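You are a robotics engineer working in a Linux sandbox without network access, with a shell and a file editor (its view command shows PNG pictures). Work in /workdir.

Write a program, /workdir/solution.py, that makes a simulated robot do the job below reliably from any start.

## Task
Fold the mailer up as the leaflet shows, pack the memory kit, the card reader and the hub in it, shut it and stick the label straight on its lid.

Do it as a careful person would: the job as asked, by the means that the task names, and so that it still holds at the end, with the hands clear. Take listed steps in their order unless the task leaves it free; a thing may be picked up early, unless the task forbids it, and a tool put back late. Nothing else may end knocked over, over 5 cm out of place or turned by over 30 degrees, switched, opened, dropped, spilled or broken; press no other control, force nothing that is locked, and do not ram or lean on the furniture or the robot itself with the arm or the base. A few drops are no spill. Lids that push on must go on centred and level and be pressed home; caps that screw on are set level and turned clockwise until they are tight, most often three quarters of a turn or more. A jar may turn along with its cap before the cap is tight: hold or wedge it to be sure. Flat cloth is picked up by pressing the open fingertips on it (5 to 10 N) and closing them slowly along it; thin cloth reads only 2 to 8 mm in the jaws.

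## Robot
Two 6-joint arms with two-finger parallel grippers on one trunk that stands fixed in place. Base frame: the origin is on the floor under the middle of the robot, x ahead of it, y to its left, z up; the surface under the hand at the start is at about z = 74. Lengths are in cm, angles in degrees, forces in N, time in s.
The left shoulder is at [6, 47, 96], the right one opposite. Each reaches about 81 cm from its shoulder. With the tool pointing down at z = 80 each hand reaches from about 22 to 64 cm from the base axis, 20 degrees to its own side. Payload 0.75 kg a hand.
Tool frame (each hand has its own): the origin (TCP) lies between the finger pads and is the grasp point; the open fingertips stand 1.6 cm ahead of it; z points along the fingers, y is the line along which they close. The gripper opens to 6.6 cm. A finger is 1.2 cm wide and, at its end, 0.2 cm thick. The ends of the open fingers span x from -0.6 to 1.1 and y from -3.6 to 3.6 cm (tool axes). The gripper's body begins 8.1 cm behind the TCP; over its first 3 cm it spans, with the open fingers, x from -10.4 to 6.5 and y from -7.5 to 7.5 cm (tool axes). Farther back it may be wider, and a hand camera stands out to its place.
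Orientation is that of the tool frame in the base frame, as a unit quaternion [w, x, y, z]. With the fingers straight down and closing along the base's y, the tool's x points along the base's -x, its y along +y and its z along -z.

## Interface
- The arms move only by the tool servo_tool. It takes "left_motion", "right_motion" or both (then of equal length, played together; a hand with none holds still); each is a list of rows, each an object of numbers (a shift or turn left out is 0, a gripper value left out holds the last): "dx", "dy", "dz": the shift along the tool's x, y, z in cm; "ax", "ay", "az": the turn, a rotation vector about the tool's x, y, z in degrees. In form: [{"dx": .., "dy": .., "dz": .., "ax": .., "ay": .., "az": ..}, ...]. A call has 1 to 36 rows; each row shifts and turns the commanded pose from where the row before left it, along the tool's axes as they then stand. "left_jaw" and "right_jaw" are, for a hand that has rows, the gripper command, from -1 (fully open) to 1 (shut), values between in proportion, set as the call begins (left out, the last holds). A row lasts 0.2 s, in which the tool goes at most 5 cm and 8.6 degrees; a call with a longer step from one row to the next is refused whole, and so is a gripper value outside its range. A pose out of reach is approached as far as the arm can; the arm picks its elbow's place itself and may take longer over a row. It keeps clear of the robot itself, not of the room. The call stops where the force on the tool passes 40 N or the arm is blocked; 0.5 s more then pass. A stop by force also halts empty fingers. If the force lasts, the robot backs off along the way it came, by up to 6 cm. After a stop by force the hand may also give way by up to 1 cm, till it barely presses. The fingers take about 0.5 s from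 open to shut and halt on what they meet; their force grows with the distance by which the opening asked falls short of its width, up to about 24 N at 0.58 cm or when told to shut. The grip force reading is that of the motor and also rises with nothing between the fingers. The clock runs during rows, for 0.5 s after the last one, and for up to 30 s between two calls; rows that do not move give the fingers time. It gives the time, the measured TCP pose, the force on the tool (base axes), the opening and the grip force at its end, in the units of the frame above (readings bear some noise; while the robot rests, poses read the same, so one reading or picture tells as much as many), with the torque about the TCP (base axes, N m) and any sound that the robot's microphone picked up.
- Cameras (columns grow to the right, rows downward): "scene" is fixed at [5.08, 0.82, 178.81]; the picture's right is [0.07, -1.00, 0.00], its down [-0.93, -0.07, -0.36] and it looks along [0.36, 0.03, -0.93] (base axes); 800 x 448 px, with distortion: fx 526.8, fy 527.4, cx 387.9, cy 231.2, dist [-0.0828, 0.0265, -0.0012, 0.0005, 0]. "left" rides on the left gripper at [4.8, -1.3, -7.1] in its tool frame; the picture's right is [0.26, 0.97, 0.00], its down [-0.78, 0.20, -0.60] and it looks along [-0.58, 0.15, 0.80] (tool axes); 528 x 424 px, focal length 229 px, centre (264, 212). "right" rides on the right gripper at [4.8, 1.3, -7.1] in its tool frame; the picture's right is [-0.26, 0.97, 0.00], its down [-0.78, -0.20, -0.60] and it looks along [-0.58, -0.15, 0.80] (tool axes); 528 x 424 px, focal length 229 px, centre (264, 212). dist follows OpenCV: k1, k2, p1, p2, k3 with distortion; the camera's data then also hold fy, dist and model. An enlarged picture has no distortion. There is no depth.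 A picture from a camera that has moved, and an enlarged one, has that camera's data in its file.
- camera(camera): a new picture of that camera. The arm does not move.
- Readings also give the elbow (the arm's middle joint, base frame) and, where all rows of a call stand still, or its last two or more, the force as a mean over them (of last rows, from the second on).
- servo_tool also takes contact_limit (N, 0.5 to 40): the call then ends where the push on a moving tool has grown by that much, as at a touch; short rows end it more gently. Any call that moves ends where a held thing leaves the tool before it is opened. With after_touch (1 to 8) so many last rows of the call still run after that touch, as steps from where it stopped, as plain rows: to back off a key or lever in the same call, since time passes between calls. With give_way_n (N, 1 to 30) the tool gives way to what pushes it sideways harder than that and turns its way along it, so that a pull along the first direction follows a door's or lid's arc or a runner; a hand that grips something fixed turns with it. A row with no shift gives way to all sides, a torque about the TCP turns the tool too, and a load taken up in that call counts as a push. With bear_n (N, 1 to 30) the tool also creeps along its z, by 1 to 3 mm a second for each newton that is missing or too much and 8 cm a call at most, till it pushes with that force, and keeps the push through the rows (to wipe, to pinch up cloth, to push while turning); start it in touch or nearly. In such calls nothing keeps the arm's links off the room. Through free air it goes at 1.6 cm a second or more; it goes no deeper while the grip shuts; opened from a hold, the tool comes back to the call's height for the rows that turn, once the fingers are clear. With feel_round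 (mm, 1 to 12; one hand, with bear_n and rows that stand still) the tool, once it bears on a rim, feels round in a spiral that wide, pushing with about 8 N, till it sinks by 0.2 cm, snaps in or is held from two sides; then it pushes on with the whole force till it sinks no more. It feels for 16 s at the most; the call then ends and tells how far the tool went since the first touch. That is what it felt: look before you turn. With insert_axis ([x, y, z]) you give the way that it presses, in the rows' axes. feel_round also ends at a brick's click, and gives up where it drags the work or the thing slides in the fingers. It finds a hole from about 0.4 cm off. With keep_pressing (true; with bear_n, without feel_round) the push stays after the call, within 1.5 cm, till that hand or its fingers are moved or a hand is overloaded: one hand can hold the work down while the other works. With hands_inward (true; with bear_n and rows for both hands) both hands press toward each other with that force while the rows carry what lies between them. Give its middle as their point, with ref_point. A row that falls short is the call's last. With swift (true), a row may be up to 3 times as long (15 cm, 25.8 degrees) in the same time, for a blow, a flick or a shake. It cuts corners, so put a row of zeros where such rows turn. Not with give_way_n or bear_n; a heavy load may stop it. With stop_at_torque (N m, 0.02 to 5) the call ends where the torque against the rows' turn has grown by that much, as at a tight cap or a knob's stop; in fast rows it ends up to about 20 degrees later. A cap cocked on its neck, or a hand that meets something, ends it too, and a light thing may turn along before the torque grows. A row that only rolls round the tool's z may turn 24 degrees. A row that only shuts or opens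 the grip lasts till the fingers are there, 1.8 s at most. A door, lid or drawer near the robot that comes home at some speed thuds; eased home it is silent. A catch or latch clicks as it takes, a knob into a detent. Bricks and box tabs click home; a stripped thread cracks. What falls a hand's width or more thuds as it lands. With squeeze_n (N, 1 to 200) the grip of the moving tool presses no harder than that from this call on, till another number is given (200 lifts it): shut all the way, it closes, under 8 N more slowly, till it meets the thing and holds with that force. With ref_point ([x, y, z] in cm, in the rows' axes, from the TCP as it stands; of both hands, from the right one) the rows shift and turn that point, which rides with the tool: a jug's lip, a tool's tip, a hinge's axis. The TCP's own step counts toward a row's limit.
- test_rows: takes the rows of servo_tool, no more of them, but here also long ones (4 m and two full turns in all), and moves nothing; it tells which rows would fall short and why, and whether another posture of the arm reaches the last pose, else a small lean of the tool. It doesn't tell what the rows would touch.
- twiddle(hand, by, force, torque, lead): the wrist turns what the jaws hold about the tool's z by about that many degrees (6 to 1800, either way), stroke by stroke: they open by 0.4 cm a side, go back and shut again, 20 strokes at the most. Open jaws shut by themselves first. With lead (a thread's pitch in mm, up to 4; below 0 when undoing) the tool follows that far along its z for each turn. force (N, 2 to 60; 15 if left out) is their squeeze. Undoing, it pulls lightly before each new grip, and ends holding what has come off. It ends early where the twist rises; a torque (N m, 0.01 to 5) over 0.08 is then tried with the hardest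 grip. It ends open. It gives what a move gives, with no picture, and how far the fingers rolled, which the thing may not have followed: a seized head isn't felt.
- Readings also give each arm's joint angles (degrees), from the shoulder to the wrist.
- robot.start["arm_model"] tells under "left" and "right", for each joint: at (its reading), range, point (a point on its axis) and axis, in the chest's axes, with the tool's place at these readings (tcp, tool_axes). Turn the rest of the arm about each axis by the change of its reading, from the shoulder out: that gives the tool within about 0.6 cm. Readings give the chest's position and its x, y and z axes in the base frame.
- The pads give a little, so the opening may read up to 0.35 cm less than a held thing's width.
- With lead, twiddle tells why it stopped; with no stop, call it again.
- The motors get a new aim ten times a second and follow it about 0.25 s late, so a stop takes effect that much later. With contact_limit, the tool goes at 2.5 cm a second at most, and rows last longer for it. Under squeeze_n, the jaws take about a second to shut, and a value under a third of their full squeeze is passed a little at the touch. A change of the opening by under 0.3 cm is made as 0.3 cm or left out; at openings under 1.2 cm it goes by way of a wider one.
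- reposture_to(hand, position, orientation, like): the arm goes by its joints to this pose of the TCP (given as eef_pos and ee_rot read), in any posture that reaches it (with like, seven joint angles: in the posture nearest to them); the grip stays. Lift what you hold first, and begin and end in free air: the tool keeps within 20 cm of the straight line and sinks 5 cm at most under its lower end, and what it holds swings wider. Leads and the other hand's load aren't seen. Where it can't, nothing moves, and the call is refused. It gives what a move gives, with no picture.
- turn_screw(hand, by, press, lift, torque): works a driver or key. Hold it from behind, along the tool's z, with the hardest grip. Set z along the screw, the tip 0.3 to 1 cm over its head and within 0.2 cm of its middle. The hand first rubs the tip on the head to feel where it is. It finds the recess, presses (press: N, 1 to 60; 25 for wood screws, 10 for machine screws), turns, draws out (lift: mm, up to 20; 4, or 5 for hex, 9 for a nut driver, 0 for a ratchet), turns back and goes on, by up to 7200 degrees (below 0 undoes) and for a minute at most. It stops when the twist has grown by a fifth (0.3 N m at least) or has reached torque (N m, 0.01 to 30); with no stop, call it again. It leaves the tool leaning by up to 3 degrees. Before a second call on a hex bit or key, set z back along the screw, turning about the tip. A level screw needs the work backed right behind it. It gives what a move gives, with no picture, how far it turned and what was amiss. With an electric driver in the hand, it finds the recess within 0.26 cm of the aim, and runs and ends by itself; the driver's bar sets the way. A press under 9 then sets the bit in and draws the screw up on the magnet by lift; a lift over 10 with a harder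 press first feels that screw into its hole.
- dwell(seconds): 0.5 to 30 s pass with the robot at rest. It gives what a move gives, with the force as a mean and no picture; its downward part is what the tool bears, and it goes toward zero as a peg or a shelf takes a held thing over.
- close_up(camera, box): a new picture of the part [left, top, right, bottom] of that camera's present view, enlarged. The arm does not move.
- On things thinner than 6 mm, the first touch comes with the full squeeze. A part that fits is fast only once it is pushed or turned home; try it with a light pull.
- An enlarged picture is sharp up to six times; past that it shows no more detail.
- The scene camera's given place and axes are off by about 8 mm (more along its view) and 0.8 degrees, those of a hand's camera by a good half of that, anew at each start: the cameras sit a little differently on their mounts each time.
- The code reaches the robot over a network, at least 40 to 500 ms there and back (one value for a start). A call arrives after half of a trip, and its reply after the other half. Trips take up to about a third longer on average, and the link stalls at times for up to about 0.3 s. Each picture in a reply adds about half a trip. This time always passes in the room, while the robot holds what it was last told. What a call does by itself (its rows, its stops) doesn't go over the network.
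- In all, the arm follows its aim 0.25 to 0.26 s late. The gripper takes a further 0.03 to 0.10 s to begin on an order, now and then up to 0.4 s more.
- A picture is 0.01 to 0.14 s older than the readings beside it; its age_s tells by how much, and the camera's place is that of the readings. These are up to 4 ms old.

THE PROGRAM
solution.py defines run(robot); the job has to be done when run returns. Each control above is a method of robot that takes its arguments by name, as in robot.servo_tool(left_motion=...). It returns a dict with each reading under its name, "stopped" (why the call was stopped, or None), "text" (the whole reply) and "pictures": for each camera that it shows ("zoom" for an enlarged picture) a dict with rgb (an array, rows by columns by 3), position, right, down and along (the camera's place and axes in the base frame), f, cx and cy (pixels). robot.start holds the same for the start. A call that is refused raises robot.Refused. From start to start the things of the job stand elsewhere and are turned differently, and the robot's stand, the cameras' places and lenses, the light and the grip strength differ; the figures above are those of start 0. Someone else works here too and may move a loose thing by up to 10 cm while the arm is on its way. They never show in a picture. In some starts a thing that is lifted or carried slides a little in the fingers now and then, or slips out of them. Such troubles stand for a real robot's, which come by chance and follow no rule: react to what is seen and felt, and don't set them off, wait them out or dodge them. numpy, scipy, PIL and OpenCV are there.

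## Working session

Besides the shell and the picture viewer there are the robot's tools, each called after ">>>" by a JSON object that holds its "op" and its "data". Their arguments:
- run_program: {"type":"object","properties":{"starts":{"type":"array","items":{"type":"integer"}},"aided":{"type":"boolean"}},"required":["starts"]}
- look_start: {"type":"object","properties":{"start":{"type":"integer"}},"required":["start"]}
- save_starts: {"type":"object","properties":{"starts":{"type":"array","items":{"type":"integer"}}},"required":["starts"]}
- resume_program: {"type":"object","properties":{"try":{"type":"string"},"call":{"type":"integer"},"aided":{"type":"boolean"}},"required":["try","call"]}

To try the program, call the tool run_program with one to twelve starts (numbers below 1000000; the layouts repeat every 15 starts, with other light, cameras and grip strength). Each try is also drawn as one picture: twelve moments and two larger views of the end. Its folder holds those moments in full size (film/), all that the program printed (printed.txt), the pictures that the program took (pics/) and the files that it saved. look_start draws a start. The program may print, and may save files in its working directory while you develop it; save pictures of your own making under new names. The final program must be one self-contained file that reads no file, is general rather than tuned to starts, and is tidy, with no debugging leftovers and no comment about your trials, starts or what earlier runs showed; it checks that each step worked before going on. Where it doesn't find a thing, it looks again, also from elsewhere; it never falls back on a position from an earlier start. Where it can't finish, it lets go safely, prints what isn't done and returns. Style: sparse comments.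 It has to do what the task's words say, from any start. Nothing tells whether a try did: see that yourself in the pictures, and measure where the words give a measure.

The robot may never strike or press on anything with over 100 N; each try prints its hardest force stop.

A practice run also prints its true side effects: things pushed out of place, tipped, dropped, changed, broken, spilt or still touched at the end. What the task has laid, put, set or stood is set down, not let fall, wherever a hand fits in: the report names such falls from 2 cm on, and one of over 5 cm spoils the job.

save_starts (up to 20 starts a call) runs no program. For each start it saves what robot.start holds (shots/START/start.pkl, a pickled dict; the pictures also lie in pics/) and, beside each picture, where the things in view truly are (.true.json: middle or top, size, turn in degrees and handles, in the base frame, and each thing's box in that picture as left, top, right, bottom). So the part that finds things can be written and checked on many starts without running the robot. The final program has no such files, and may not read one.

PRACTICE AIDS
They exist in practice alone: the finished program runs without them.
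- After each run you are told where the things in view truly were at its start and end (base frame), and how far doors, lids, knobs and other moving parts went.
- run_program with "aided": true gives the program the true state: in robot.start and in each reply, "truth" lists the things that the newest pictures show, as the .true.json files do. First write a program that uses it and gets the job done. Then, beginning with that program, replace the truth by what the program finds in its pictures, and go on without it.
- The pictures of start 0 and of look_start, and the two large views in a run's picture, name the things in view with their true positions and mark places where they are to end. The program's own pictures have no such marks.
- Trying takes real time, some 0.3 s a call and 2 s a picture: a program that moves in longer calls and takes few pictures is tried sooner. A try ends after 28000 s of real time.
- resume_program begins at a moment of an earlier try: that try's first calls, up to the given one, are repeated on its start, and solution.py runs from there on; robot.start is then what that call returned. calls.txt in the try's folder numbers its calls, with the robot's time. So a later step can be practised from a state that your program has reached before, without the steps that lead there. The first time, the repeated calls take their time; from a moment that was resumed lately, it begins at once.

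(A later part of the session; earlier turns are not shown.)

```bash
cd /workdir/dev; cat fold.py
```

```text
OPEN=6.6
def outward(h,lean=0,tv=0,roll=0): return ori(90-SIDE[h]*(90+roll),SIDE[h]*lean,tv)
def across(h,lean=0,tv=0): return ori(-90,SIDE[h]*lean,tv)
def letter(h): return h[0].upper()
def proud(R,normal,length):
    """How far the last stretch of the shut fingers stands out from their tip along a normal."""
    x,y,z=normal@R; return max(abs(x)*(.6+.3*t)+abs(y)*(.2+.4*t)-z*t for t in(0,length))
def viewpoint(h,kind='side'):
    u,v,z,R={'side':(17,-2,15,outward(h,20)),'front':(11,-6,14,across(h,12)),'end':(19,-6,12,across(h,8)),'rear':(16,12,13,outward(h,20)),'aft':(18,4,14,outward(h,20))}[kind]
    return np.array([SIDE[h]*u,v,z],float),R
LABEL_SPOT=np.array([1,0,6.65]); LABEL_GRIP=np.array([1.6,-3.1,0]); LABEL_TOOL=Rz(-10)@across('right',70)
class Folder(Bot):
    """The folding moves; h is the hand that works and o the one that holds the mailer down."""
    prised=False; overfolds=0
    def park(s):
        for h in list(s.held): s.release(h)
        s.tip(left=0,right=0); s.mv(free=True,jaw=dict(left=OPEN,right=OPEN),**{h:viewpoint(h) for h in HANDS})
    def take_views(s,kinds):
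        free=[h for h in HANDS if h not in s.held]; views=[]; s.tip(**dict.fromkeys(free,0))
        for kind in kinds:
            s.mv(free=True,jaw=dict.fromkeys(free,OPEN),**{h:viewpoint(h,kind) for h in free}); views+=[s.hand_view(h) for h in free]
        return views
    def pinch(s,h):
        s.grip(**{h:0}); return s.arm[h].width>.05
    def hold(s,h,p,R,width,force):
        if s.held.get(h)!=p:
            for k in list(s.held): s.release(k)
            s.tip(**{h:0}); s.mv(free=True,jaw={h:width},**{h:[((SIDE[h]*9,-1,14),R),(np.add(p,[0,0,8]),R)]}); s.land(**{h:(p,R)}); s.held[h]=p
        s.press(**{h:(0,0,-force)})
    def unhold(s,h):
        s.held.pop(h,None); s.press(**{h:(0,0,0)}); p,R=s.at(h); s.mv(free=True,**{h:(p+[0,0,3],R)})
    def release(s,h):
        s.unhold(h); p,R=s.at(h); s.mv(free=True,**{h:[((p[0]+SIDE[h]*2,min(p[1],0),11),R),viewpoint(h)]})
    def bear_down(s,h,arc,angle,goal):
        force=14; seen=[]
        for _ in range(24):
            a=angle(*s.at(h,True)); seen.append(a)
            if a>goal or len(seen)>6 and a<seen[-4]+.5: break
            force=np.clip(force+np.clip(30-np.linalg.norm(s.r[h+'_force']),-3,3),10,28); p,R,F=arc(min(a+5,goal+2))
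            if s.mv(rows=4,force={h:np.array(F)*force/np.linalg.norm(F)},**{h:(p,R)}): force-=8
        return a
    def front_wall(s,h,o,push=12):
        sd=SIDE[h]; a0=max(s.st['front'],0); first=a0<3 or a0<12 and not s.prised; s.prised=first; gap=min(6.4*cs(a0)[1],2); u=sd*4.5
        s.hold(o,(-sd*1,5.8,.3),outward(o,38),OPEN,17); H=s.at(o); s.tip(**{h:sd*3.3})
        def arc(a):
            c,n=cs(a); F=np.interp(a,[0,25,60],[push,push*.85,0])*np.interp(a0,[2,8],[1,.6]); N=np.interp(a,[a0,a0+8],[0,4.5])
            edge=on_panel(dict(front=min(a,90)),'front',u,np.interp(a,[25,60],[-11.4,-11.6]),0)-[0,0,np.interp(a,[50,90],[gap+.05,1.2])]
            face=on_panel(dict(front=a),'front',u,np.interp(a,[90,130],[-10.6,-11]),0)
            return edge if a<=90 else face,outward(h,np.interp(a,[30,90],[0,22]),np.interp(a,[0,30],[-7,-2])),(0,F*c+N*n*np.interp(a,[132,145],[1,.6]),-F*n+N*c)
        def holder(a): return (*H,(0,-np.interp(a,[30,60,130],[arc(a0)[2][1]*.7,3,1]),-17))
        p,R,F=arc(a0); s.mv(free=True,jaw={h:OPEN},**{h:((sd*8,-11,10),outward(h,10))})
        s.feel(h,p+[0,-1.6,0],R); s.mv(step=.3,**{h:(p+[0,-.6,0],R)}); s.mv(step=.3,force={h:F,o:holder(0)[2]},**{h:(p,R),o:(None,None)})
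        s.path(steps(a0,30 if first else 135,3),**{h:arc,o:holder})
        if not first:
            reached=s.bear_down(h,arc,lambda p,R:np.degrees(np.arctan2(p[2]-.3,-5.41-p[1])),150)
            s.overfolds+=1; s.path(steps(reached,105,6),**{h:lambda a:(*arc(a)[:2],(0,0,0))})
        p,R=s.at(h); s.mv(free=True,force={h:(0,0,0),o:(0,0,-17)},**{h:[(p+[0,-1.5,2],R),(p+[sd*2,-1.5,5],outward(h,20))],o:(None,None)})
        s.observe('side',**dict(front=6) if first else dict(front=85,earFL=-8,earFR=-8))
    def back_wall(s,h,o):
        s.hold(o,(SIDE[h]*2,-2,.4),outward(o,25,-8),0,16)
        if s.st['lid']+s.st['back']<8:
            s.prise_lid(h,o); s.observe('rear',lid=20,back=2)
        elif s.raise_lid(h,o):
            s.haul_back(h,o); s.park(); s.observe('front','side',back=84,lid=-33,earBL=-38,earBR=-38)
        else: s.observe('rear',lid=45,back=4)
    def lid_tool(s,h,a,lean=0,tv=0): return Rz(-SIDE[h]*np.degrees(np.arctan(.35*max(cs(a)[0],0))))@outward(h,lean,tv)
    def prise_lid(s,h,o,push=10):
        sd=SIDE[h]; s.tip(**{h:-sd*3.3}); s.mv(free=True,jaw={h:OPEN},**{h:((sd*12,18,11),s.lid_tool(h,0,10))})
        def arc(a):
            c,n=cs(a); N=np.interp(a,[0,14],[0,2.5]); back=min(a/2,14)
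            return on_panel(dict(back=back,lid=a-back),'lid',sd*10.2,20.6)-[0,0,.2],s.lid_tool(h,a,0,np.interp(a,[0,30],[8,2])),(-sd*.33*push,-push*c-N*n,-push*n+N*c)
        p,R,F=arc(0); s.feel(h,p+[sd*.5,1.5,0],R); s.mv(step=.3,**{h:(p+[sd*.2,.6,0],R)})
        s.mv(step=.3,force={h:F,o:(sd*2,push*.65,-17)},**{h:(p,R),o:(None,None)}); s.path(steps(0,48,3),**{h:arc})
        s.mv(free=True,step=1.5,force={h:(0,0,0),o:(0,0,-16)},**{h:(s.at(h)[0]+[sd*1,3.5,.5],None),o:(None,None)})
        s.mv(free=True,**{h:(s.at(h)[0]+[sd*4,-1,4],outward(h,20))})
    def raise_lid(s,h,o):
        sd=SIDE[h]; s.tip(**{h:-sd*3.3}); a0=s.st['lid']+s.st['back']; gap=min(9*cs(a0)[1],1.8)
        def arc(a):
            c,n=cs(a); back=s.st['back']+np.interp(a,[a0,a0+20],[0,8]); N=np.interp(a,[a0,a0+15],[0,3]); F=np.interp(a,[0,50],[4,0])
            p=on_panel(dict(back=back,lid=a-back),'lid',sd*np.interp(a,[60,90],[10.4,8.3]),20.8,0)-[0,0,np.interp(a,[45,65,90],[gap,2,4.3])]
            return p,s.lid_tool(h,a,np.interp(a,[25,85],[0,25]),np.interp(a,[0,30],[8,0])),(-sd*.33*(F+N*n),-F*c-N*n,-F*n+N*c)
        p,R,F=arc(a0); s.mv(free=True,jaw={h:OPEN},**{h:(p+[sd*3,1.3,8],s.lid_tool(h,a0,15))})
        s.land(**{h:(p+[sd*.4,1.3,0],R)}); s.mv(step=.4,force={h:F,o:(0,2,-16)},**{h:(p,R),o:(None,None)})
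        s.path(steps(a0,90,3),**{h:arc}); p,R=s.at(h); s.tip(**{h:0})
        for w in(5,3.5,2,0): s.mv(jaw={h:w},**{h:(p+[0,-w/2-.15,0],R)})
        if s.pinch(h): return True
        s.grip(**{h:3}); s.mv(free=True,force={h:(0,0,0)},**{h:(p+[sd*9,0,6],R)})
    def haul_back(s,h,o):
        sd=SIDE[h]
        def at(a,lid): return on_panel(dict(back=a,lid=lid-a),'lid',sd*8.3,16.6),outward(h,25,90-lid)
        def arc(a):
            c,n=cs(a); k=np.interp(a,[120,132],[0,1])
            return *at(a,np.interp(a,[10,55,105,120,135,150],[90,90,64,62,85,105])),(1-k)*np.interp(a,[8,20],[0,5])*np.array([0,-n,c])+k*np.array([0,0,-10])
        s.path(steps(s.st['back']+8,122,4),**{h:arc})
        s.held.pop(o); s.press(**{o:(0,0,0)}); p,R=s.at(o); s.mv(free=True,**{o:[(p+[-sd*1,0,2],R),(p+[-sd*18,0,8],R)]})
        s.path(steps(122,140,3),**{h:arc})
        s.bear_down(h,arc,lambda p,R:180-np.degrees(np.arcsin(np.clip((p[2]-.15-4.73*np.hypot(R[0,1],R[1,1]))/6.46,0,1))),160)
        s.mv(step=1,force={h:(0,0,-12)},**{h:[at(166,lid) for lid in(100,90,80)]})
        s.path(steps(166,95,5),**{h:lambda a:(*at(a,np.interp(a,[95,130,166],[58,62,80])),(0,0,np.interp(a,[130,166],[0,-12])))})
        s.grip(**{h:4}); p,R=s.at(h); s.mv(free=True,**{h:(p+R@[5,0,-8],R)})
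    def fold_ear(s,h,o,wall,top=168):
        sd=SIDE[h]; name='ear'+letter(wall)+letter(h); vs=1 if wall=='back' else -1; e0=s.st[name]; s.hold(o,(-sd*1.9,-1,.3),across(o),OPEN,20); s.tip(**{h:0})
        def arc(e,off=0,load=1):
            R,t=panel_frames({**s.st,name:e})[name]
            return R@[sd*12.7,vs*np.interp(e,[10,55],[7.9 if wall=='back' else 6.4,7.9]),-.2-off]+t,Rz(-sd*vs*np.interp(e,[60,172],[0,24]))@outward(h,45),R[:,2]*load*np.interp(e,[e0,e0+20],[0,2.5])
        p,R,_=arc(e0,1.6)
        s.mv(free=True,jaw={h:0},**{h:[((sd*18,p[1]*.5,11),R),(p+[sd*5.5,0,5.5],R),(p+[sd*2,0,2],R),(p,R)]})
        s.mv(step=.5,**{h:arc(e0)[:2]}); H=s.at(o); s.path(steps(e0,top,5),**{h:arc,o:lambda e:(*H,arc(e)[2]*[-1,-1,0]+[0,0,-20])}); s.press(**{o:(0,0,-20)})
        s.path(steps(top,80,8),**{h:lambda e:arc(e,.3,0)}); s.mv(free=True,**{h:(s.at(h)[0]+[sd*5,0,6],None)})
        s.observe('aft' if wall=='front' else 'side','end',**{name:88,wall:s.st[wall]-6})
    def square_walls(s,h,o):
        """Takes the back and the front ear by the top and swings their walls upright again."""
        sd=SIDE[h]; R=across(h,14,-10); s.hold(o,(-sd*3,-1.3,.3),across(o,0,-9),2,20); s.tip(**{h:0})
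        for wall,vs in(('back',1),('front',-1)):
            ear='ear'+letter(wall)+letter(h); a0=min(s.st[wall],84); p=on_panel(s.st,ear,sd*11.7,vs*10)
            def arc(a): return on_panel({wall:a,ear:90},ear,sd*11.7,vs*10),R,ramp(a,a0,a0+6)*np.array([0,-vs*3.5,-2])
            s.mv(free=True,jaw={h:3.3},**{h:(p+[sd*2,0,7],R)}); s.land(**{h:(p,R)}); s.mv(rows=3,jaw={h:1.4},**{h:arc(a0)[:2]})
            s.grip(**{h:0}); s.path(steps(a0,99,2.5),**{h:arc}); s.mv(force={h:(0,0,0)},**{h:arc(93)[:2]})
            s.grip(**{h:2.6}); s.mv(free=True,**{h:(s.at(h)[0]+[sd*1.3,0,5],R)})
        s.observe('aft',front=84,back=87)
    def tuck_ears(s,h):
        sd=SIDE[h]; R=outward(h,45); s.tip(**{h:0}); s.mv(free=True,jaw={h:4},**{h:[((sd*15,0,9),R),((sd*12,0,2.7),R)]})
        s.mv(step=.6,force={h:(-sd*3,0,0)},**{h:((sd*7.2,0,2.7),R)}); s.mv(step=.6,force={h:(0,0,0)},**{h:((sd*11,0,2.7),R)})
        s.mv(free=True,**{h:((sd*15,0,9),R)})
    def side_wall(s,h,o):
        n=letter(h)
        if s.st['outer'+n]>22: return s.roll_side(h,o)
        s.hold(o,(SIDE[o]*3,-1,.3),across(o,5,-10),2.5,17)
        if s.st['inner'+n]>6:
            s.raise_side(h,o); s.observe('end',**{'outer'+n:34,'top'+n:-3,'inner'+n:s.st['inner'+n]+4})
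        else:
            if h=='right': s.tuck_ears(h)
            s.prise_side(h,o); s.observe('end',**{'inner'+n:13})
    def prise_side(s,h,o,push=8):
        sd=SIDE[h]; n='inner'+letter(h); s.tip(**{h:-sd*3.3}); s.mv(free=True,jaw={h:OPEN},**{h:((sd*22,0,10),across(h))})
        def arc(a):
            c,k=cs(a); N=np.interp(a,[0,12],[0,3.3]); F=np.interp(a,[0,35,60],[push,push,push*.6])
            return on_panel({n:a},n,sd*22.3,0)-[0,0,np.interp(a,[0,60],[.2,.4])],across(h,np.interp(a,[0,14],[7,0])),(-sd*(F*c+N*k),0,-F*k+N*c)
        p,R,F=arc(0); s.feel(h,p+[sd*1.4,0,0],R); s.mv(step=.3,**{h:(p+[sd*.4,0,0],R)}); s.mv(step=.3,force={h:F,o:(sd*5,0,-17)},**{h:(p,R),o:(None,None)})
        a=45; s.path(steps(0,a,3),**{h:arc})
        while a<64 and s.at(h,True)[0][2]<4.3: s.path(steps(a,a+3,1.5),**{h:arc}); a+=3
        s.mv(free=True,step=1.5,force={h:(0,0,0),o:(0,0,-17)},**{h:(s.at(h)[0]+[sd*3,0,1.5],across(h,10)),o:(None,None)})
    def raise_side(s,h,o):
        sd=SIDE[h]; n=letter(h); s.tip(**{h:-sd*3.3}); c0=s.st['inner'+n]; c1=10+c0/.56; gap=min(6.2*cs(c0)[1]-.1,1.8)
        def arc(a):
            g={'outer'+n:max(a,0),'top'+n:np.interp(a,[-10,14,40],[0,10,6]),'inner'+n:np.interp(a,[-10,14,40],[c0,c1,c1-5])}; t=sum(g.values())
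            edge=on_panel(g,'inner'+n,sd*22.7,0,0)-[0,0,gap]; face=on_panel(g,'inner'+n,sd*(22.7-gap),0,0)
            return edge if t<90 else face,across(h,np.interp(t,[60,100],[8,15])),np.interp(a,[-10,10,30,70],[0,1,.7,.5])*np.array([-sd*4,0,1.5])
        p,R,_=arc(-10); s.mv(free=True,jaw={h:OPEN},**{h:(p+[sd*1.3,0,8],R)}); s.land(**{h:(p+[sd*1.3,0,0],R)}); s.mv(step=.5,**{h:(p,R)})
        s.path(steps(-10,70,2.5),**{h:arc})
        s.path(steps(70,35,6),**{h:lambda a:(arc(a)[0]+[sd*(70-a)/12,0,0],arc(a)[1],(0,0,0))}); s.mv(free=True,**{h:(s.at(h)[0]+[sd*2,0,5],None)})
    def raise_tent(s,h,a0,width):
        """Pushes up a side wall whose inner wall is already bent over, and closes the fingers to either side of its ridge."""
        sd=SIDE[h]; n='outer'+letter(h); s.tip(**{h:-sd*3.3})
        def arc(a): return on_panel({n:a},n,sd*14.7,0,0),across(h,np.interp(a,[60,90],[45,35]),np.interp(a,[60,90],[0,-6])),(-sd*2*ramp(a,a0,a0+15),0,0)
        p,R,_=arc(a0-15); s.mv(free=True,jaw={h:OPEN},**{h:[(p+[sd*4,0,7],R),(p+[sd*2,0,2],R)]}); s.mv(step=.7,**{h:(p,R)}); s.path(steps(a0-15,90,4),**{h:arc})
        for w in steps(OPEN,width,1.2): s.tip(**{h:-sd*w/2}); s.mv(jaw={h:w},**{h:arc(90)[:2]})
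    def roll_side(s,h,o):
        """Rolls the inner wall over the ears, pinches it to the outer wall and presses the ridge till both tabs click."""
        sd=SIDE[h]; n=letter(h); a0=s.st['outer'+n]; tented=s.st['top'+n]+s.st['inner'+n]>60
        c0=min(s.st['inner'+n],30); c1=min(10+c0/.56,48); t0=min(a0,55)+c0; t1=96+c0+(c1-c0)*.35; t2=104+c1; t3=178+c1
        def shape(t):
            a=np.interp(t,[t0,t1],[t0-c0,91]); b=np.interp(t,[t0,t1,t2,t3],[0,5,13,87]); lean=np.interp(t,[185,225,250,270],[35,15,3,5])
            d=np.interp(t,[120,150],[1.7,1.3]) if t<180 else np.interp(t,[252,270],[1.25/cs(min(t,252)-180)[0],4.7])
            F,c=panel_frames({'outer'+n:a,'top'+n:b,'inner'+n:t-a-b})['inner'+n]; p=F@[sd*(16.5+d),0,0]+c; edge=F@[sd*22.7,0,0]+c
            if t<80: p[2]=max(p[2],edge[2]-3.3); p[0]=edge[0]-sd*(edge[2]-p[2])*.2
            N=np.interp(t,[t0,t1,t2,t2+15],[0,3,24/(d+.5),21/(d+.5)]); T=np.interp(t,[t1,t2,200,230],[0,.25,.25,.5])*N
            return p,across(h,lean,np.interp(t,[150,205],[0,-10])),F@[sd*T,0,N]*[np.interp(t,[180,195],[1,0]),1,1],(9.48-sd*p[0])/cs(lean)[0]
        if s.st['outer'+letter(o)]<80: s.hold(o,(-sd*4.3,-.6,.3),across(o,18,-11),0,20)
        else:
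            if o in s.held: s.release(o)
            s.seat(o,15,8.3)
        s.clicks=0; T=[181,200,220,235,244,252,261,270]
        if tented: s.raise_tent(h,a0,shape(T[0])[3])
        else:
            p,R,_,_=shape(t0); off=np.array([sd*2,0,3*max(-cs(t0)[0],0)]); s.tip(**{h:sd*1.8}); T.insert(0,t2+12)
            s.mv(free=True,jaw={h:3.6},**{h:[(p+off+[sd*.5,0,6],R),(p+off,R)]}); s.mv(step=.5,**{h:(p,R)}); s.path(steps(t0,T[0],3),**{h:shape})
        for start,end in zip(T,T[1:]):
            w=shape(end)[3]; s.tip(**{h:sd*w/2}); s.path(steps(start,end,3),jaw={h:w},**{h:shape})
        s.grip(**{h:0}); s.tip(**{h:0}); p=s.at(h)[0]; pinched=s.arm[h].width<2.3
        for lift,push in((.4,10),(.4,14)) if pinched else ():
            s.mv(force={h:(0,0,0)},**{h:(p+[0,0,lift],across(h,8+10*lift,-10))})
            s.mv(force={h:(0,0,-push)},**{h:(p+[0,0,-.4],across(h,0,-10))})
            if s.clicks>1: break
        s.mv(force={h:(0,0,0)},**{h:(s.at(h,True)[0],None)}); s.grip(**{h:3.6}); s.mv(free=True,**{h:(s.at(h)[0]+[0,1.2,7],None)})
        if pinched and s.clicks<2: s.seat(h,20,8.3); s.unhold(h)
        s.tabs[h]+=s.clicks; s.unhold(o); s.mv(free=True,**{o:(s.at(o)[0]+[0,0,6],None)}); s.park()
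        s.observe('front','side',front=88,back=86,**{'outer'+n:90,'top'+n:88,'inner'+n:92,'earF'+n:90,'earB'+n:90})
        if s.st['outer'+n]<75: s.tabs[h]=0
    def seat(s,h,force=18,u=8.4,v=0,width=5,skew=0):
        """Presses two fingertips on the ridge of a side wall."""
        sd=SIDE[h]; R=Rz(-sd*skew)@outward(h,55); s.tip(**{h:0}); p=np.array([sd*u,v,7.05])
        s.mv(free=True,jaw={h:width},**{h:(p+[0,0,4],R)}); s.land(**{h:(p,R)}); s.press(**{h:(0,0,-force)})
    def fold_wing(s,h,o):
        sd=SIDE[h]; n='wing'+letter(h); L0=s.st['lid']; w0=np.clip(s.st[n],0,90); s.tip(**{h:0})
        def arc(w,off=0,load=1):
            W=[14,50,90,130,175]; k=ramp(w,w0-10,w0+14); tool=Rz(-sd*np.interp(w,W,[0,0,5,15,20]))@outward(h,np.interp(w,W,[55,48,42,38,32]))
            R,t=panel_frames({**s.st,n:max(w,w0),'lid':L0+k*np.interp(w,W,[24,22,10,-11,-25] if w0<20 else [20,16,5,-13,-25])})[n]
            return R@[sd*np.interp(w,W,[12.6,12.5,12.3,12.3,12.6]),17.2,-proud(tool,R[:,2],1.4)-off]+t,tool,R[:,2]*load*k*3.5
        p,R,_=arc(w0-10,1.5); s.mv(free=True,jaw={h:0},**{h:[((sd*20,0,14),R),(p+[sd*7,0,1],R),(p,R)]})
        s.hold(o,(sd*2.5,-.5,.3),outward(o,18,-6),1.5,20); s.mv(step=.5,**{h:arc(w0-10)[:2]}); s.path(steps(w0-10,115,4),**{h:arc})
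        top=115 if np.linalg.norm(s.lag(h))>1.5 else 170; s.path(steps(114,top,4),**{h:arc})
        s.path(steps(top,80,8),**{h:lambda w:arc(w,.5,0)}); s.mv(free=True,**{h:(s.at(h)[0]+[sd*7,-2,2],None)})
        s.unhold(o); s.mv(free=True,**{o:(s.at(o)[0]+[0,-2,7],None)}); s.park(); s.observe('front','side',lid=-38,**{n:94})
    def fold_flap(s,h,o):
        sd=SIDE[h]; L0=s.st['lid']+s.st['back']-90
        def at(L,tilt): return on_panel(dict(back=90,lid=L),'flap',-sd*1,22.6,.35),outward(h,np.interp(tilt,[20,50],[12,5]),-tilt)
        def arc(k,load=1): return *at(L0+k*(-62-L0),20+k*39),np.array([0,3,-3*k])*load
        s.seat(o,19); p,R=at(L0,20); s.tip(**{h:sd*3.3})
        s.mv(free=True,jaw={h:OPEN},**{h:[((sd*12,0,20),R),(p-R[:,2]*7+[0,-.5,0],R)]}); s.mv(step=1,**{h:(p+[0,-.5,0],R)})
        for w in(5.2,3.8,2.4,1.2,0): s.tip(**{h:sd*w/2}); s.mv(jaw={h:w},force={h:(0,3,0)},**{h:(p,R)})
        s.grip(**{h:0}); s.path(steps(0,1,.06),**{h:arc}); s.path(steps(1,.25,.1),**{h:lambda k:arc(k,0)})
        s.grip(**{h:3.3}); p,R=s.at(h); s.mv(free=True,**{h:(p-R[:,2]*9,R)}); s.unhold(o); s.park(); s.observe('side',lid=-39,flap=67)
    def shut(s,h,o):
        L0=s.st['lid']+s.st['back']-90; s.seat(o,19,8.75,-2,4.2,8)
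        (s.bring_lid if L0<10 else s.tuck_lid)(h,o,min(L0,44))
    def step_aside(s,o):
        s.press(**{o:(0,0,0)}); s.mv(free=True,**{o:(s.at(o)[0]+[SIDE[o]*6,0,1],None)})
    def bring_lid(s,h,o,L0):
        """Pushes the lid over from behind, far enough that it stays leaning over the box."""
        sd=SIDE[h]; s.tip(**{h:0}); H=s.at(o)
        def arc(L,load=1):
            c,n=cs(max(L,22)); p=on_panel(dict(back=90,lid=L),'lid',0,22.25,0)+[0,2.6*n+.2*c,-2.6*c]
            return p,outward(h,np.interp(L,[20,45],[18,10])),load*ramp(L,L0,L0+30)*np.array([0,np.interp(L,[20,44],[-2,0]),np.interp(L,[20,44],[-1,-3])])
        p,R,_=arc(L0-8); s.mv(free=True,jaw={h:0},**{h:[((sd*12,0,22),R),(p+[sd*3,.5,9],R)]}); s.mv(step=1.5,**{h:[(p+[0,.5,5],R),(p,R)]})
        s.path(steps(L0-8,42,4),**{h:arc,o:lambda L:(*H,(sd*1,-.7*arc(L)[2][1],-19))}); s.step_aside(o)
        s.path(steps(42,77,3),**{h:arc}); s.path(steps(77,15,6),**{h:lambda L:arc(L,0)})
        s.mv(free=True,**{k:(s.at(k)[0]+[SIDE[k]*2,1,7],None) for k in HANDS}); s.mv(free=True,**{h:(s.at(h)[0]+[sd*12,-2,0],None)}); s.park(); s.observe('side','end',lid=32)
    def tuck_lid(s,h,o,L0):
        """One finger leads the lid down while the other bends the flap in; the holder leaves before the lid reaches it."""
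        sd=SIDE[h]; f0=np.clip(s.st['flap'],60,72)+4; s.tip(**{h:-sd*3.3}); bias=np.zeros(3); H=s.at(o)
        def arc(t):
            L=np.interp(t,[0,44,50,70,110],[0,44,44,49,89]); f=np.interp(t,[50,70,79,110],[f0,112,110,90]); g=dict(back=90,lid=L,flap=f)
            c,n=cs(f); d=np.sqrt(6.6**2-(5*n)**2)-5*c; d=d if t<=79 else np.interp(t,[79,90,110],[d,5.9,4.6])
            A=on_panel(g,'lid',0,22.35-d,0); front=max(on_panel(g,'flap',0,27.1,0)[2],7.5)
            tilt=np.degrees(np.arcsin(np.clip((front-A[2])/6.6,-1,1))); tilt=np.interp(t,[79,110],[tilt,3])
            return A+bias,outward(h,10,tilt),(0,np.interp(t,[50,70,110],[0,2,0]),np.interp(t,[L0,50,79,110],[0,-2,-3,-8]))
        p,R,_=arc(L0); holder={o:lambda t:(*H,(sd*1,-.7*arc(t)[2][1],-19))}
        s.mv(free=True,jaw={h:OPEN},**{h:[((sd*12,0,21),R),(p-R[:,2]*7+[0,.6,0],R)]}); s.mv(step=1,**{h:(p+[0,.6,.6],R)}); s.mv(step=.4,**{h:(p,R)})
        T=[L0,50,57,64,70,76,82,110]
        for t0,t1 in zip(T,T[1:]):
            if t0==82: s.step_aside(o); holder={}
            if s.path(steps(t0,t1,1.5),**{h:arc},**holder) or np.linalg.norm(s.lag(h)+bias)>1.8: break
            bias[:]=np.clip(bias-.6*(s.lag(h)+bias),-1,1)
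        s.press(left=(0,0,0),right=(0,0,0)); s.mv(free=True,**{k:(s.at(k)[0]+[SIDE[k]*2,0,9],None) for k in HANDS}); s.park(); s.observe('front','side',lid=91,flap=88)
    def item_path(s,h,o):
        """The way in over the side wall, ahead of the lid's wing."""
        s.mv(step=1.5,**{h:[(p,outward(h)) for p in((SIDE[h]*18,-4,9),(0,-3.3,9),(0,.2,9))]})
    def lay_label(s,h,o,p=LABEL_SPOT+LABEL_GRIP,R=LABEL_TOOL):
        """Rolls the label down from its free end, pins it with the other hand, draws the fingers out and rubs it on."""
        s.tip(left=0,right=0); Q=outward(o,25); c=LABEL_SPOT
        s.mv(step=.5,**{h:(p+[-.4,0,2.6],R)}); s.mv(step=.2,**{h:[(p+[-.3,0,1.6],R),(p+[0,0,.6],R)]})
        s.mv(free=True,jaw={o:3},**{o:(c+[-2,1.5,5],Q)}); s.land(**{o:(c+[-2,1.5,0],Q)}); s.press(**{o:(0,0,-8)})
        s.carrying=False; p=p+[0,0,1.1]; s.mv(rows=5,jaw={h:1.3},**{h:(p,R)}); s.mv(step=.4,**{h:(p-R[:,2]*6,R)})
        s.mv(free=True,**{h:[(p+[8,0,5],R),((18,-2,16),across(h,30))]})
        for u,w in((0,2),(0,6.4),(2.2,6.4),(2.2,2),(-2.2,6.4),(-2.2,2)):
            s.mv(step=1,force={o:(0,0,0)},**{o:(s.at(o)[0]+[0,0,1.5],None)}); s.mv(rows=3,jaw={o:w},**{o:(c+[u,0,1.5],Q)})
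            s.mv(step=.4,force={o:(0,0,-8)},**{o:(c+[u,0,0],Q)}); s.press(**{o:(0,0,-8)})
        s.unhold(o); s.park()
```

```bash
cd /workdir/dev; cat base.py model.py mot.py place.py steps.py match.py
```

```text
import numpy as np, cv2, pickle, copy, re
from functools import lru_cache, partial
from types import SimpleNamespace
from scipy.spatial.transform import Rotation as Rot
from scipy.optimize import least_squares
np.set_printoptions(precision=2, suppress=True, linewidth=160)
def qR(q): return Rot.from_quat([q[1],q[2],q[3],q[0]]).as_matrix()
def rv(R): return np.degrees(Rot.from_matrix(R).as_rotvec())
def Rv(v): return Rot.from_rotvec(np.radians(np.asarray(v,float))).as_matrix()
def Rz(a): return Rv([0,0,a])
DOWN=np.diag([-1.,1,-1])
def _half(side):
    m=lambda P:[(side*u,v) for u,v in P]; n='R' if side>0 else 'L'; ax=(0,-side,0)
    ear=[(8.99,5.75),(13.4,5.75),(13.87,6.2),(13.87,10.15),(11.3,11.55),(8.99,11.55)]
    return {'outer'+n:('floor',(side*9.33,0),ax,m([(9.33,-5.52),(15.84,-5.52),(15.84,5.52),(9.33,5.52)])),
            'top'+n:('outer'+n,(side*15.84,0),ax,m([(15.84,-5.2),(16.5,-5.1),(16.5,5.1),(15.84,5.2)])),
            'inner'+n:('top'+n,(side*16.5,0),ax,m([(16.5,-5.1),(22.7,-4.82),(22.7,4.82),(16.5,5.1)])),
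            'earF'+n:('front',(side*8.99,0),ax,m([(u,-v) for u,v in ear])),
            'earB'+n:('back',(side*8.99,0),ax,m(ear)),
            'wing'+n:('lid',(side*8.14,0),ax,m([(8.14,12.1),(9.3,12.4),(10.4,12.9),(11.4,13.65),(12.3,14.6),(13.72,16.7),(13.72,19.75),(8.14,21.7)]))}
def _rect(u,v0,v1): return [(-u,v0),(u,v0),(u,v1),(-u,v1)]
PANELS={'floor':(None,(0,0),(1,0,0),_rect(9.33,-5.41,5.41)),
        'front':('floor',(0,-5.41),(-1,0,0),_rect(8.99,-11.8,-5.41)),
        'back':('floor',(0,5.41),(1,0,0),_rect(8.99,5.41,11.87)),
        'lid':('back',(0,11.87),(1,0,0),_rect(8.17,11.87,22.25)),
        'flap':('lid',(0,22.25),(1,0,0),[(-7.68,22.25),(7.68,22.25),(7.68,26.2),(7.1,27.6),(5.7,28.2),(-5.7,28.2),(-7.1,27.6),(-7.68,26.2)]),
        **_half(1),**_half(-1)}
HINGES=list(PANELS)[1:]
def panel_frames(ang):
    T={None:(np.eye(3),np.zeros(3))}
    for n,(par,h,ax,_) in PANELS.items():
        R,t=T[par]; S=cv2.Rodrigues(np.array(ax,float)*np.radians(ang.get(n,0)))[0]; h=np.array([*h,.15])
        T[n]=R@S,t+R@(h-S@h)
    return T
def on_panel(ang,n,u,v,w=.15):
    R,t=panel_frames(ang)[n]; return R@[u,v,w]+t
def _hull(a,b,step=2.):
    n=lambda d:np.linspace(0,1,int(d/step)+2)
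    out=[]
    for t in n(abs(a[4]-b[4])):
        x0,x1,y0,y1,z=np.array(a)*(1-t)+np.array(b)*t
        out+=[(x0+(x1-x0)*i,y0+(y1-y0)*j,z) for i in n(x1-x0) for j in n(y1-y0) if t in(0,1) or i in(0,1) or j in (0,1)]
    return np.array(out)
@lru_cache(None)
def _hand(h,width):
    o=width/2; cy=-1.4 if h=='left' else 1.4
    finger=_hull((-.6,.6,o,o+.2,1.6),(-2.5,2.5,o+.3,o+2.7,-4.7))
    return np.vstack([finger,finger*[1,-1,1],_hull((-2.2,2.2,-7.5,7.5,-8.1),(-3,3,-7.5,7.5,-11)),
                      _hull((4.2,6.5,cy-1.2,cy+1.2,-6.6),(3,6.5,cy-1.2,cy+1.2,-9.2)),_hull((-9,-6,-2.2,2.2,-9.5),(-10.5,-2,-2.2,2.2,-14))])
def hand_parts(h,width): return _hand(h,round(width))
def ori(az,tu=0,tv=0):
    # fingers down, hand camera toward azimuth az, top leaning to +u by tu and to +v by tv
    return Rv([-tv,0,0])@Rv([0,tu,0])@Rz(az+180)@DOWN
def cs(a): return np.cos(np.radians(a)),np.sin(np.radians(a))
FRICTION=np.array([.3,.58,.53,.28,.18,.36])
STIFF=np.radians([71,250,240,60,75,16])
HANDS=('left','right')
SIDE={'left':-1,'right':1}
class Stuck(Exception): pass
class Arm:
    def __init__(s,name,start):
        s.name=name; s.model=Chain(start['arm_model'][name],np.array(start['chest position'])); s.chain=s.model
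        s.read(start); s.aim=s.q.copy(); s.slip=np.array([0,-1.,0,0,0,0]); s.force=np.zeros(3); s.tip=np.array([.32,0,1.6])
        s.cmd=s.model.fk(s.command(s.aim))
        v=View(start['pictures'][name]); p,R=s.model.fk(s.q); s.eye=R.T@(v.pos0-p),R.T@v.R0; s.fix=np.zeros(15)
    def corrected(s,fix):
        c=copy.copy(s.model); c.at=c.at-fix[:6]; c.point=c.point+fix[12:]; c.tcp=c.tcp+fix[12:]; return c
    def camera(s,q,fix=None):
        fix=s.fix if fix is None else fix; p,R=s.corrected(fix).fk(q)
        return p+R@(s.eye[0]+fix[9:12]),R@Rv(fix[6:9])@s.eye[1],p
    def read(s,r):
        q=np.array(r[s.name+'_joint angles'])[[0,1,3,4,5,6]]
        s.raw=np.array(r[s.name+'_eef_pos']),qR(r[s.name+'_ee_rot'])
        s.q=.5*(q+s.model.ik(s.raw,q)); s.width=r[s.name+'_grip_width']
    def command(s,q):
        p,R,pts,axs=s.model.frames(q)
        def torque(x,f,n=6): return np.einsum('ij,ij->i',np.cross(x-pts,f),axs)/100*(np.arange(6)<n)
        sag=torque(pts[2],[0,0,-4.],2)+torque(pts[4],[0,0,-5.],4)+torque(p-12*R[:,2],[0,0,-1.])
        return q+FRICTION*s.slip+(torque(p+R@s.tip,s.force)-sag)/STIFF
    def step(s,pose,force):
        q=s.chain.ik(pose,s.aim); s.slip=np.clip(s.slip+(q-s.aim)/.12,-1,1); s.aim=q; s.force=force
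        return s.model.fk(s.command(q))
    def row(s,to):
        p,R=s.cmd; s.cmd=to
        return dict(zip(('dx','dy','dz','ax','ay','az'),map(float,(*(R.T@(to[0]-p)),*rv(R.T@to[1])))))
    def pose(s): return s.chain.fk(s.aim)
    def now(s): return s.chain.fk(s.q)
def line(a,b,n):
    d=rv(a[1].T@b[1]); return [(a[0]+(b[0]-a[0])*t,a[1]@Rv(d*t)) for t in np.arange(1,n+1)/n]
def steps(a,b,step): return np.linspace(a,b,int(np.ceil(abs(b-a)/step))+1)[1:]
class Bot:
    """Moves the fingertips through points given in the mailer's frame."""
    clicks=0; carrying=False; scene_sd=.8,.8
    def __init__(s,robot):
        s.robot=robot; s.r=robot.start; s.arm={h:Arm(h,s.r) for h in HANDS}; s.st=dict(x=36.,y=4.,yaw=-90.,**dict.fromkeys(HINGES,0.)); s.scene_fix=np.zeros(6)
        s.scene=s.r['pictures']['scene']; s.gain={k:white_balance(pic) for k,pic in s.r['pictures'].items()}; s.held={}; s.tabs=dict(left=0,right=0); s.frame()
    def frame(s,st=None):
        st=st or s.st; s.c=np.array([st['x'],st['y'],TABLE]); s.G=Rz(st['yaw'])
    def play(s,paths,forces,jaw=None,free=False,**kw):
        todo={h:[s.arm[h].step((s.c+s.G@(p-R@s.arm[h].tip),s.G@R),f) for (p,R),f in zip(v,forces[h])] for h,v in paths.items()}; tries=0
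        while any(todo.values()):
            last={h:s.arm[h].cmd for h in todo}; cmds={h:[] for h in todo}
            for to in zip(*todo.values()):
                n=max(max(np.linalg.norm(b[0]-a[0])/4.8,np.linalg.norm(rv(a[1].T@b[1]))/8.4,1) for a,b in zip(last.values(),to))
                for h,b in zip(todo,to): cmds[h]+=line(last[h],b,int(np.ceil(n))); last[h]=b
            before={h:a.cmd for h,a in s.arm.items()}
            s.r=s.robot.servo_tool(**{h+'_motion':[s.arm[h].row(c) for c in v[:36]] for h,v in cmds.items()},**{h+'_jaw':float(np.clip(1-w/3.3,-1,1)) for h,w in(jaw or {}).items()},**kw)
            stop=s.r['stopped']; s.clicks+=s.r['text'].count('click'); todo={h:v[36:] for h,v in cmds.items()}
            for a in s.arm.values(): a.read(s.r)
            if not stop: continue
            for a in s.arm.values(): a.cmd=a.raw
            tries+=1
            if s.carrying or 'left the tool' not in s.r['text'] or tries>3:
                for a in s.arm.values(): a.aim=a.q.copy(); a.force=np.zeros(3)
                return stop
            k=int(re.search(r'stopped in row (\d+)',s.r['text'] +'stopped in row 1').group(1))-1; n=len(next(iter(cmds.values())))
            todo={h:[cmds[h][i] if h in cmds else before[h] for i in[k,*range(k,n)]] for h in HANDS}
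        if free:
            for h in paths:
                a=s.arm[h]; a.cmd=a.model.fk(a.command(a.aim)+.6*(a.q-a.aim)*(np.abs(a.slip)>.99))
    def at(s,h,real=False):
        a=s.arm[h]; p,R=a.now() if real else a.pose(); return s.G.T@(p+R@a.tip-s.c),s.G.T@R
    def lag(s,h): return s.at(h,True)[0]-s.at(h)[0]
    def tip(s,**t):
        for h,y in t.items(): s.arm[h].tip=np.array([.32,y,1.6])
    def mv(s,step=3.,jaw=None,force={},free=False,turn=6.,kw={},rows=2,**to):
        to={h:v if isinstance(v,list) else [v] for h,v in to.items()}
        segs=max(map(len,to.values())); cur={h:s.at(h) for h in to}; paths={h:[] for h in to}
        for i in range(segs):
            nxt={h:v[min(i,len(v)-1)] for h,v in to.items()}
            nxt={h:(cur[h][0] if p is None else np.array(p,float),cur[h][1] if R is None else R) for h,(p,R) in nxt.items()}
            n=max(max(np.linalg.norm(nxt[h][0]-cur[h][0])/step,np.linalg.norm(rv(cur[h][1].T@nxt[h][1]))/turn,1 if segs>1 else rows) for h in to)
            for h in to: paths[h]+=line(cur[h],nxt[h],int(np.ceil(n)))
            cur=nxt
        forces={}
        for h,v in paths.items():
            f0=s.arm[h].force; f1=s.G@np.array(force[h],float) if h in force else f0
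            forces[h]=[f0+(f1-f0)*min(1,(k+1)/min(len(v),4)) for k in range(len(v))]
        return s.play(paths,forces,jaw,free,**kw)
    def path(s,A,jaw=None,**fn):
        P={h:[f(a) for a in A] for h,f in fn.items()}
        return s.play({h:[(np.array(p[0],float),p[1]) for p in v] for h,v in P.items()},{h:[s.G@np.array(p[2],float) for p in v] for h,v in P.items()},jaw)
    def press(s,**f): return s.mv(rows=4,force=f,**{h:(None,None) for h in f})
    def grip(s,**j): return s.mv(rows=3,jaw=j,**{h:(None,None) for h in j})
    def land(s,**to):
        for z in (4,1.2): s.mv(free=True,step=2 if z==4 else 1,**{h:(np.add(p,[0,0,z]),R) for h,(p,R) in to.items()})
        return s.mv(step=.4,**to)
    def feel(s,h,p,R):
        p=np.array([p[0],p[1],0.]); a=s.arm[h]; s.land(**{h:(p+[0,0,.3],R)})
        for z in(-.2,-.5,-.8):
            s.mv(step=.15,force={h:(0,0,-4)},**{h:(p+[0,0,z],R)})
            if s.lag(h)[2]>.15: break
        dz=s.at(h,True)[0][2]; a.fix[14]-=dz; a.chain=a.corrected(a.fix)
        s.mv(force={h:(0,0,-1)},**{h:(p,R)})
    def hand_view(s,h,sd=(.3,.15)):
        a=s.arm[h]; r=s.robot.camera(camera=h); v=View(r['pictures'][h],s.gain[h],sd); v.q=a.q.copy()
        v.pos0,v.R0,v.pivot=a.camera(v.q); return v
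    def scene_view(s,P=None,size=None):
        if P is None: pic=s.robot.camera(camera='scene')['pictures']['scene']
        else:
            v=View(s.scene); v.fix=s.scene_fix; x,y=v.project(np.array(P,float)); H,W=v.shape
            h=min(v.pic['f']*size/v.local(P)[2]/2,H/2); w=h*W/H; x=np.clip(x,w,W-w); y=np.clip(y,h,H-h)
            pic=s.robot.close_up(camera='scene',box=[int(x-w),int(y-h),int(x+w),int(y+h)])['pictures']['zoom']
        v=View(pic,s.gain['scene'],s.scene_sd); v.fix=s.scene_fix.copy(); return v
PLATFORM=(dict(x=-1,y=0,yaw=0),(20,200),9.3)
PLACES=np.array([(x,y) for x in np.arange(31,42.1) for y in np.arange(-16,20.1)]); TURNS=np.arange(-102,-77,4.)
MOVE_COST=.5
def box_distance(P,box):
    pose,half,top=box; d=np.abs((P[...,:2]-[pose['x'],pose['y']])@Rz(pose['yaw'])[:2,:2])-half
    a,b,c=d[...,0],d[...,1],P[...,2]-top
    return (np.sqrt(np.maximum(a,0)**2+np.maximum(b,0)**2+np.maximum(c,0)**2)+np.minimum(np.maximum(np.maximum(a,b),c),0)).min(-1)
def placed(P,xy,yaw): return P@Rz(yaw).T+np.c_[xy,np.zeros(len(xy))][:,None]
def card_points(st):
    T=panel_frames(st); frames=[T[n] for n in PANELS]
    return np.array([frames[int(i)][0]@[u,v,.15]+frames[int(i)][1] for i,u,v in MAILER.edges[::2,:3]])
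def penalty(margin,yaw): return np.maximum(2.5-margin,0)**2/2+(np.maximum(np.abs(yaw+90)-4,0)/12)**4+np.abs(yaw+90)/200
class Rehearsal(Folder):
    """Goes through a step without the robot, to learn how much room and reach it takes."""
    clicks=property(lambda s:2,lambda s,n:None)
    def __init__(s,st,step,hands):
        s.st=dict(st); s.hands=hands; s.G=np.eye(3); s.held={}; s.tabs=dict(left=0,right=0); s.now={h:viewpoint(h) for h in HANDS}; s.poses={h:[(*s.now[h],OPEN)] for h in HANDS}
        s.arm={h:SimpleNamespace(tip=np.array([.32,0,1.6]),force=np.zeros(3),width=OPEN) for h in HANDS}; s.card=card_points(st)
        for _ in range(3):
            step.rehearsed(s,*hands)
            if step.move!=step.rehearsed or step.done(s): break
        P=np.vstack([hand_parts(h,w)@R.T+p for h in HANDS for p,R,w in s.poses[h][::2]]); P=P[(P[:,2]<12.5)&(np.hypot(P[:,0]/1.4,P[:,1])>8)]
        s.swept=P[np.unique(np.round(P/.8),axis=0,return_index=True)[1]]
    def at(s,h,real=False): return s.now[h][0]+s.now[h][1]@s.arm[h].tip,s.now[h][1]
    def play(s,paths,forces,jaw=None,free=False,**kw):
        for h,v in paths.items():
            a=s.arm[h]; a.width=(jaw or {}).get(h,a.width); s.poses[h]+=[(p-R@a.tip,R,a.width) for p,R in v]; s.now[h]=s.poses[h][-1][:2]
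    def feel(s,h,p,R): s.land(**{h:(np.r_[p[:2],0],R)})
    def pinch(s,h): return True
    def bear_down(s,h,arc,angle,goal):
        s.path([goal],**{h:arc}); return goal
    def observe(s,*kinds,**expected):
        s.take_views(kinds); s.st.update(expected)
    def hand_view(s,h): return None
    def pack(s,h,o):
        s.item_path(h,o); s.land(**{h:((0,0,.7),outward(h))})
    def margin(s,job,xy,yaw):
        """The least clearance or spare reach, in cm, with the mailer at each of the places xy."""
        out=[job.card_margin(s.card,xy,yaw)+.8]
        if len(s.swept):
            P=placed(s.swept,xy,yaw); out+=[box_distance(P,PLATFORM)+.7]+[box_distance(P,b) for b in job.obstacles()]
        for h,poses in s.poses.items():
            tcp=placed(np.array([q[0] for q in poses[::2]]),xy,yaw)+[0,0,TABLE]; along=np.array([q[1][:,2] for q in poses[::2]])@Rz(yaw).T
            out.append(job.arm[h].model.spare(tcp,along).min(-1)+.5)
        return np.min(out,0)
class Step:
    """A move, the hands that may make it, and tests of whether it has worked and whether that still holds later on."""
    def __init__(s,name,move,hands,done,kept=None,tries=5,rehearsed=None):
        s.name=name; s.move=move; s.hands=hands; s.done=done; s.kept=kept or done; s.tries=tries; s.rehearsed=rehearsed or move
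def beyond(**limits): return lambda job:any(job.st[k]>v for k,v in limits.items())
def ear_step(h,wall):
    ear='ear'+letter(wall)+letter(h)
    return Step(f'folding the {h} {wall} ear in',partial(Folder.fold_ear,wall=wall),[BY[h]],beyond(**{ear:70}),beyond(**{ear:50,'outer'+letter(h):22}),6)
def side_step(h):
    up=beyond(**{'outer'+letter(h):78})
    return Step(f'locking the {h} side wall',Folder.side_wall,[BY[h]],lambda job:up(job) and job.tabs[h]>1,up,9)
def wing_step(h):
    wing='wing'+letter(h)
    return Step(f'folding the {h} wing',Folder.fold_wing,[BY[h]],beyond(**{wing:78}),beyond(**{wing:60,'lid':30}))
def pack_step(name):
    return Step(f'packing the {name}',partial(Job.pack,name=name),[BY['left']],lambda job:name in job.packed,tries=6,rehearsed=Rehearsal.pack)
STEPS=[Step('raising the front wall',Folder.front_wall,[BY['left']],lambda job:job.st['front']>(80.5 if job.overfolds<3 else 70),beyond(front=35),9),
       Step('raising the back wall',Folder.back_wall,list(BY.values()),beyond(back=70),beyond(back=35),8),
       *[ear_step(h,wall) for h in HANDS for wall in('front','back')],
       Step('squaring the walls',Folder.square_walls,[BY['right']],lambda job:True,lambda job:job.st['outerL']>78 or min(job.st['front'],job.st['back'])>80,12),
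       side_step('left'),side_step('right'),wing_step('right'),wing_step('left'),
       Step('folding the flap',Folder.fold_flap,[BY['left']],beyond(flap=50),beyond(flap=30,lid=30)),
       *map(pack_step,ITEMS),
       Step('shutting the lid',Folder.shut,[BY['left']],beyond(lid=78),beyond(lid=72),8),
       Step('sticking the label on',Job.stick_label,[BY['right']],lambda job:job.labelled,tries=3,rehearsed=Folder.lay_label)]
RANGES=dict(front=(0,96),back=(0,96),lid=(-60,96),flap=(0,104),outer=(0,92),top=(-10,96),inner=(0,110),ear=(-72,112),wing=(0,120))
def usual_folds():
    """Groups of hinges and the angles at which they are apt to rest together."""
    out=[dict(back=b,lid=l) for b,l in((0,0),(0,20),(4,45),(30,45),(60,0),(70,-36),(86,-38),(90,50),(90,90))]
    out+=[dict(front=f,earFL=e,earFR=e) for f,e in((0,0),(45,0),(70,0),(86,-8),(92,-35))]
    return out+[{'outer'+n:a,'top'+n:b,'inner'+n:c} for n in'LR' for a,b,c in((0,0,0),(0,0,14),(0,0,35),(33,0,18),(50,5,30),(52,30,45),(52,55,60),(70,70,80),(90,85,95))]
def match_folds(views,before,expected):
    """The mailer's place and the angles of its hinges; those that the pictures leave open stay as expected."""
    hoped={**before,**expected}; start=[v.fix.copy() for v in views]
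    loose={k:(1 if k in expected else .5 if before[k] else .05)/(4 if k[:3]=='top' else 1) for k in HINGES}
    def refine(st,slack,reaches):
        for v,fix in zip(views,start): v.fix=fix.copy()
        st=MAILER.fit(views,st,dict(x=1,y=1,yaw=3,**{k:slack*loose[k] for k in HINGES}),reaches)[0]
        return {k:0. if k in HINGES and abs(a)<1 else a for k,a in st.items()}
    def surprise(k,a):
        if k in expected: return min(abs(a-hoped[k])*1.5,abs(a-before[k])*1.5+10,40)
        return min(abs(a-before[k])*(2 if before[k] else 10),150)
    def cost(st):
        frames=MAILER.frames(st); return sum(k.misfit(frames) for k in sketches)+sum(surprise(k,st[k]) for k in HINGES)
    sketches=[Sketch(v) for v in views]
    st=min([hoped]+[refine(MAILER.search(views,g,span,turn),2,(16,10,6,4)) for g,span,turn in((hoped,2,12),(hoped,12,39))],key=cost)
    for _ in range(2):
        st=refine(st,3,(10,6,4)); sketches=[Sketch(v) for v in views]
        for change in usual_folds(): st=min(st,{**st,**change},key=cost)
        for k in HINGES:
            low,high=RANGES[k.rstrip('FBLR')]; children=[n for n in HINGES if PANELS[n][0]==k and n[:3] in('lid','top','inn','fla')]
            st=min([st]+[{**st,k:a} for a in(before[k],hoped[k],*np.linspace(low,high,17))],key=cost)
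            st=min([{**st,k:st[k]+d,**{n:st[n]-d*follow for n in children}} for d in(0,-6,-3,3,6) for follow in(0,1) if low-1<st[k]+d<high+1 or not d],key=cost)
    return refine(st,4,(6,4,3))
```

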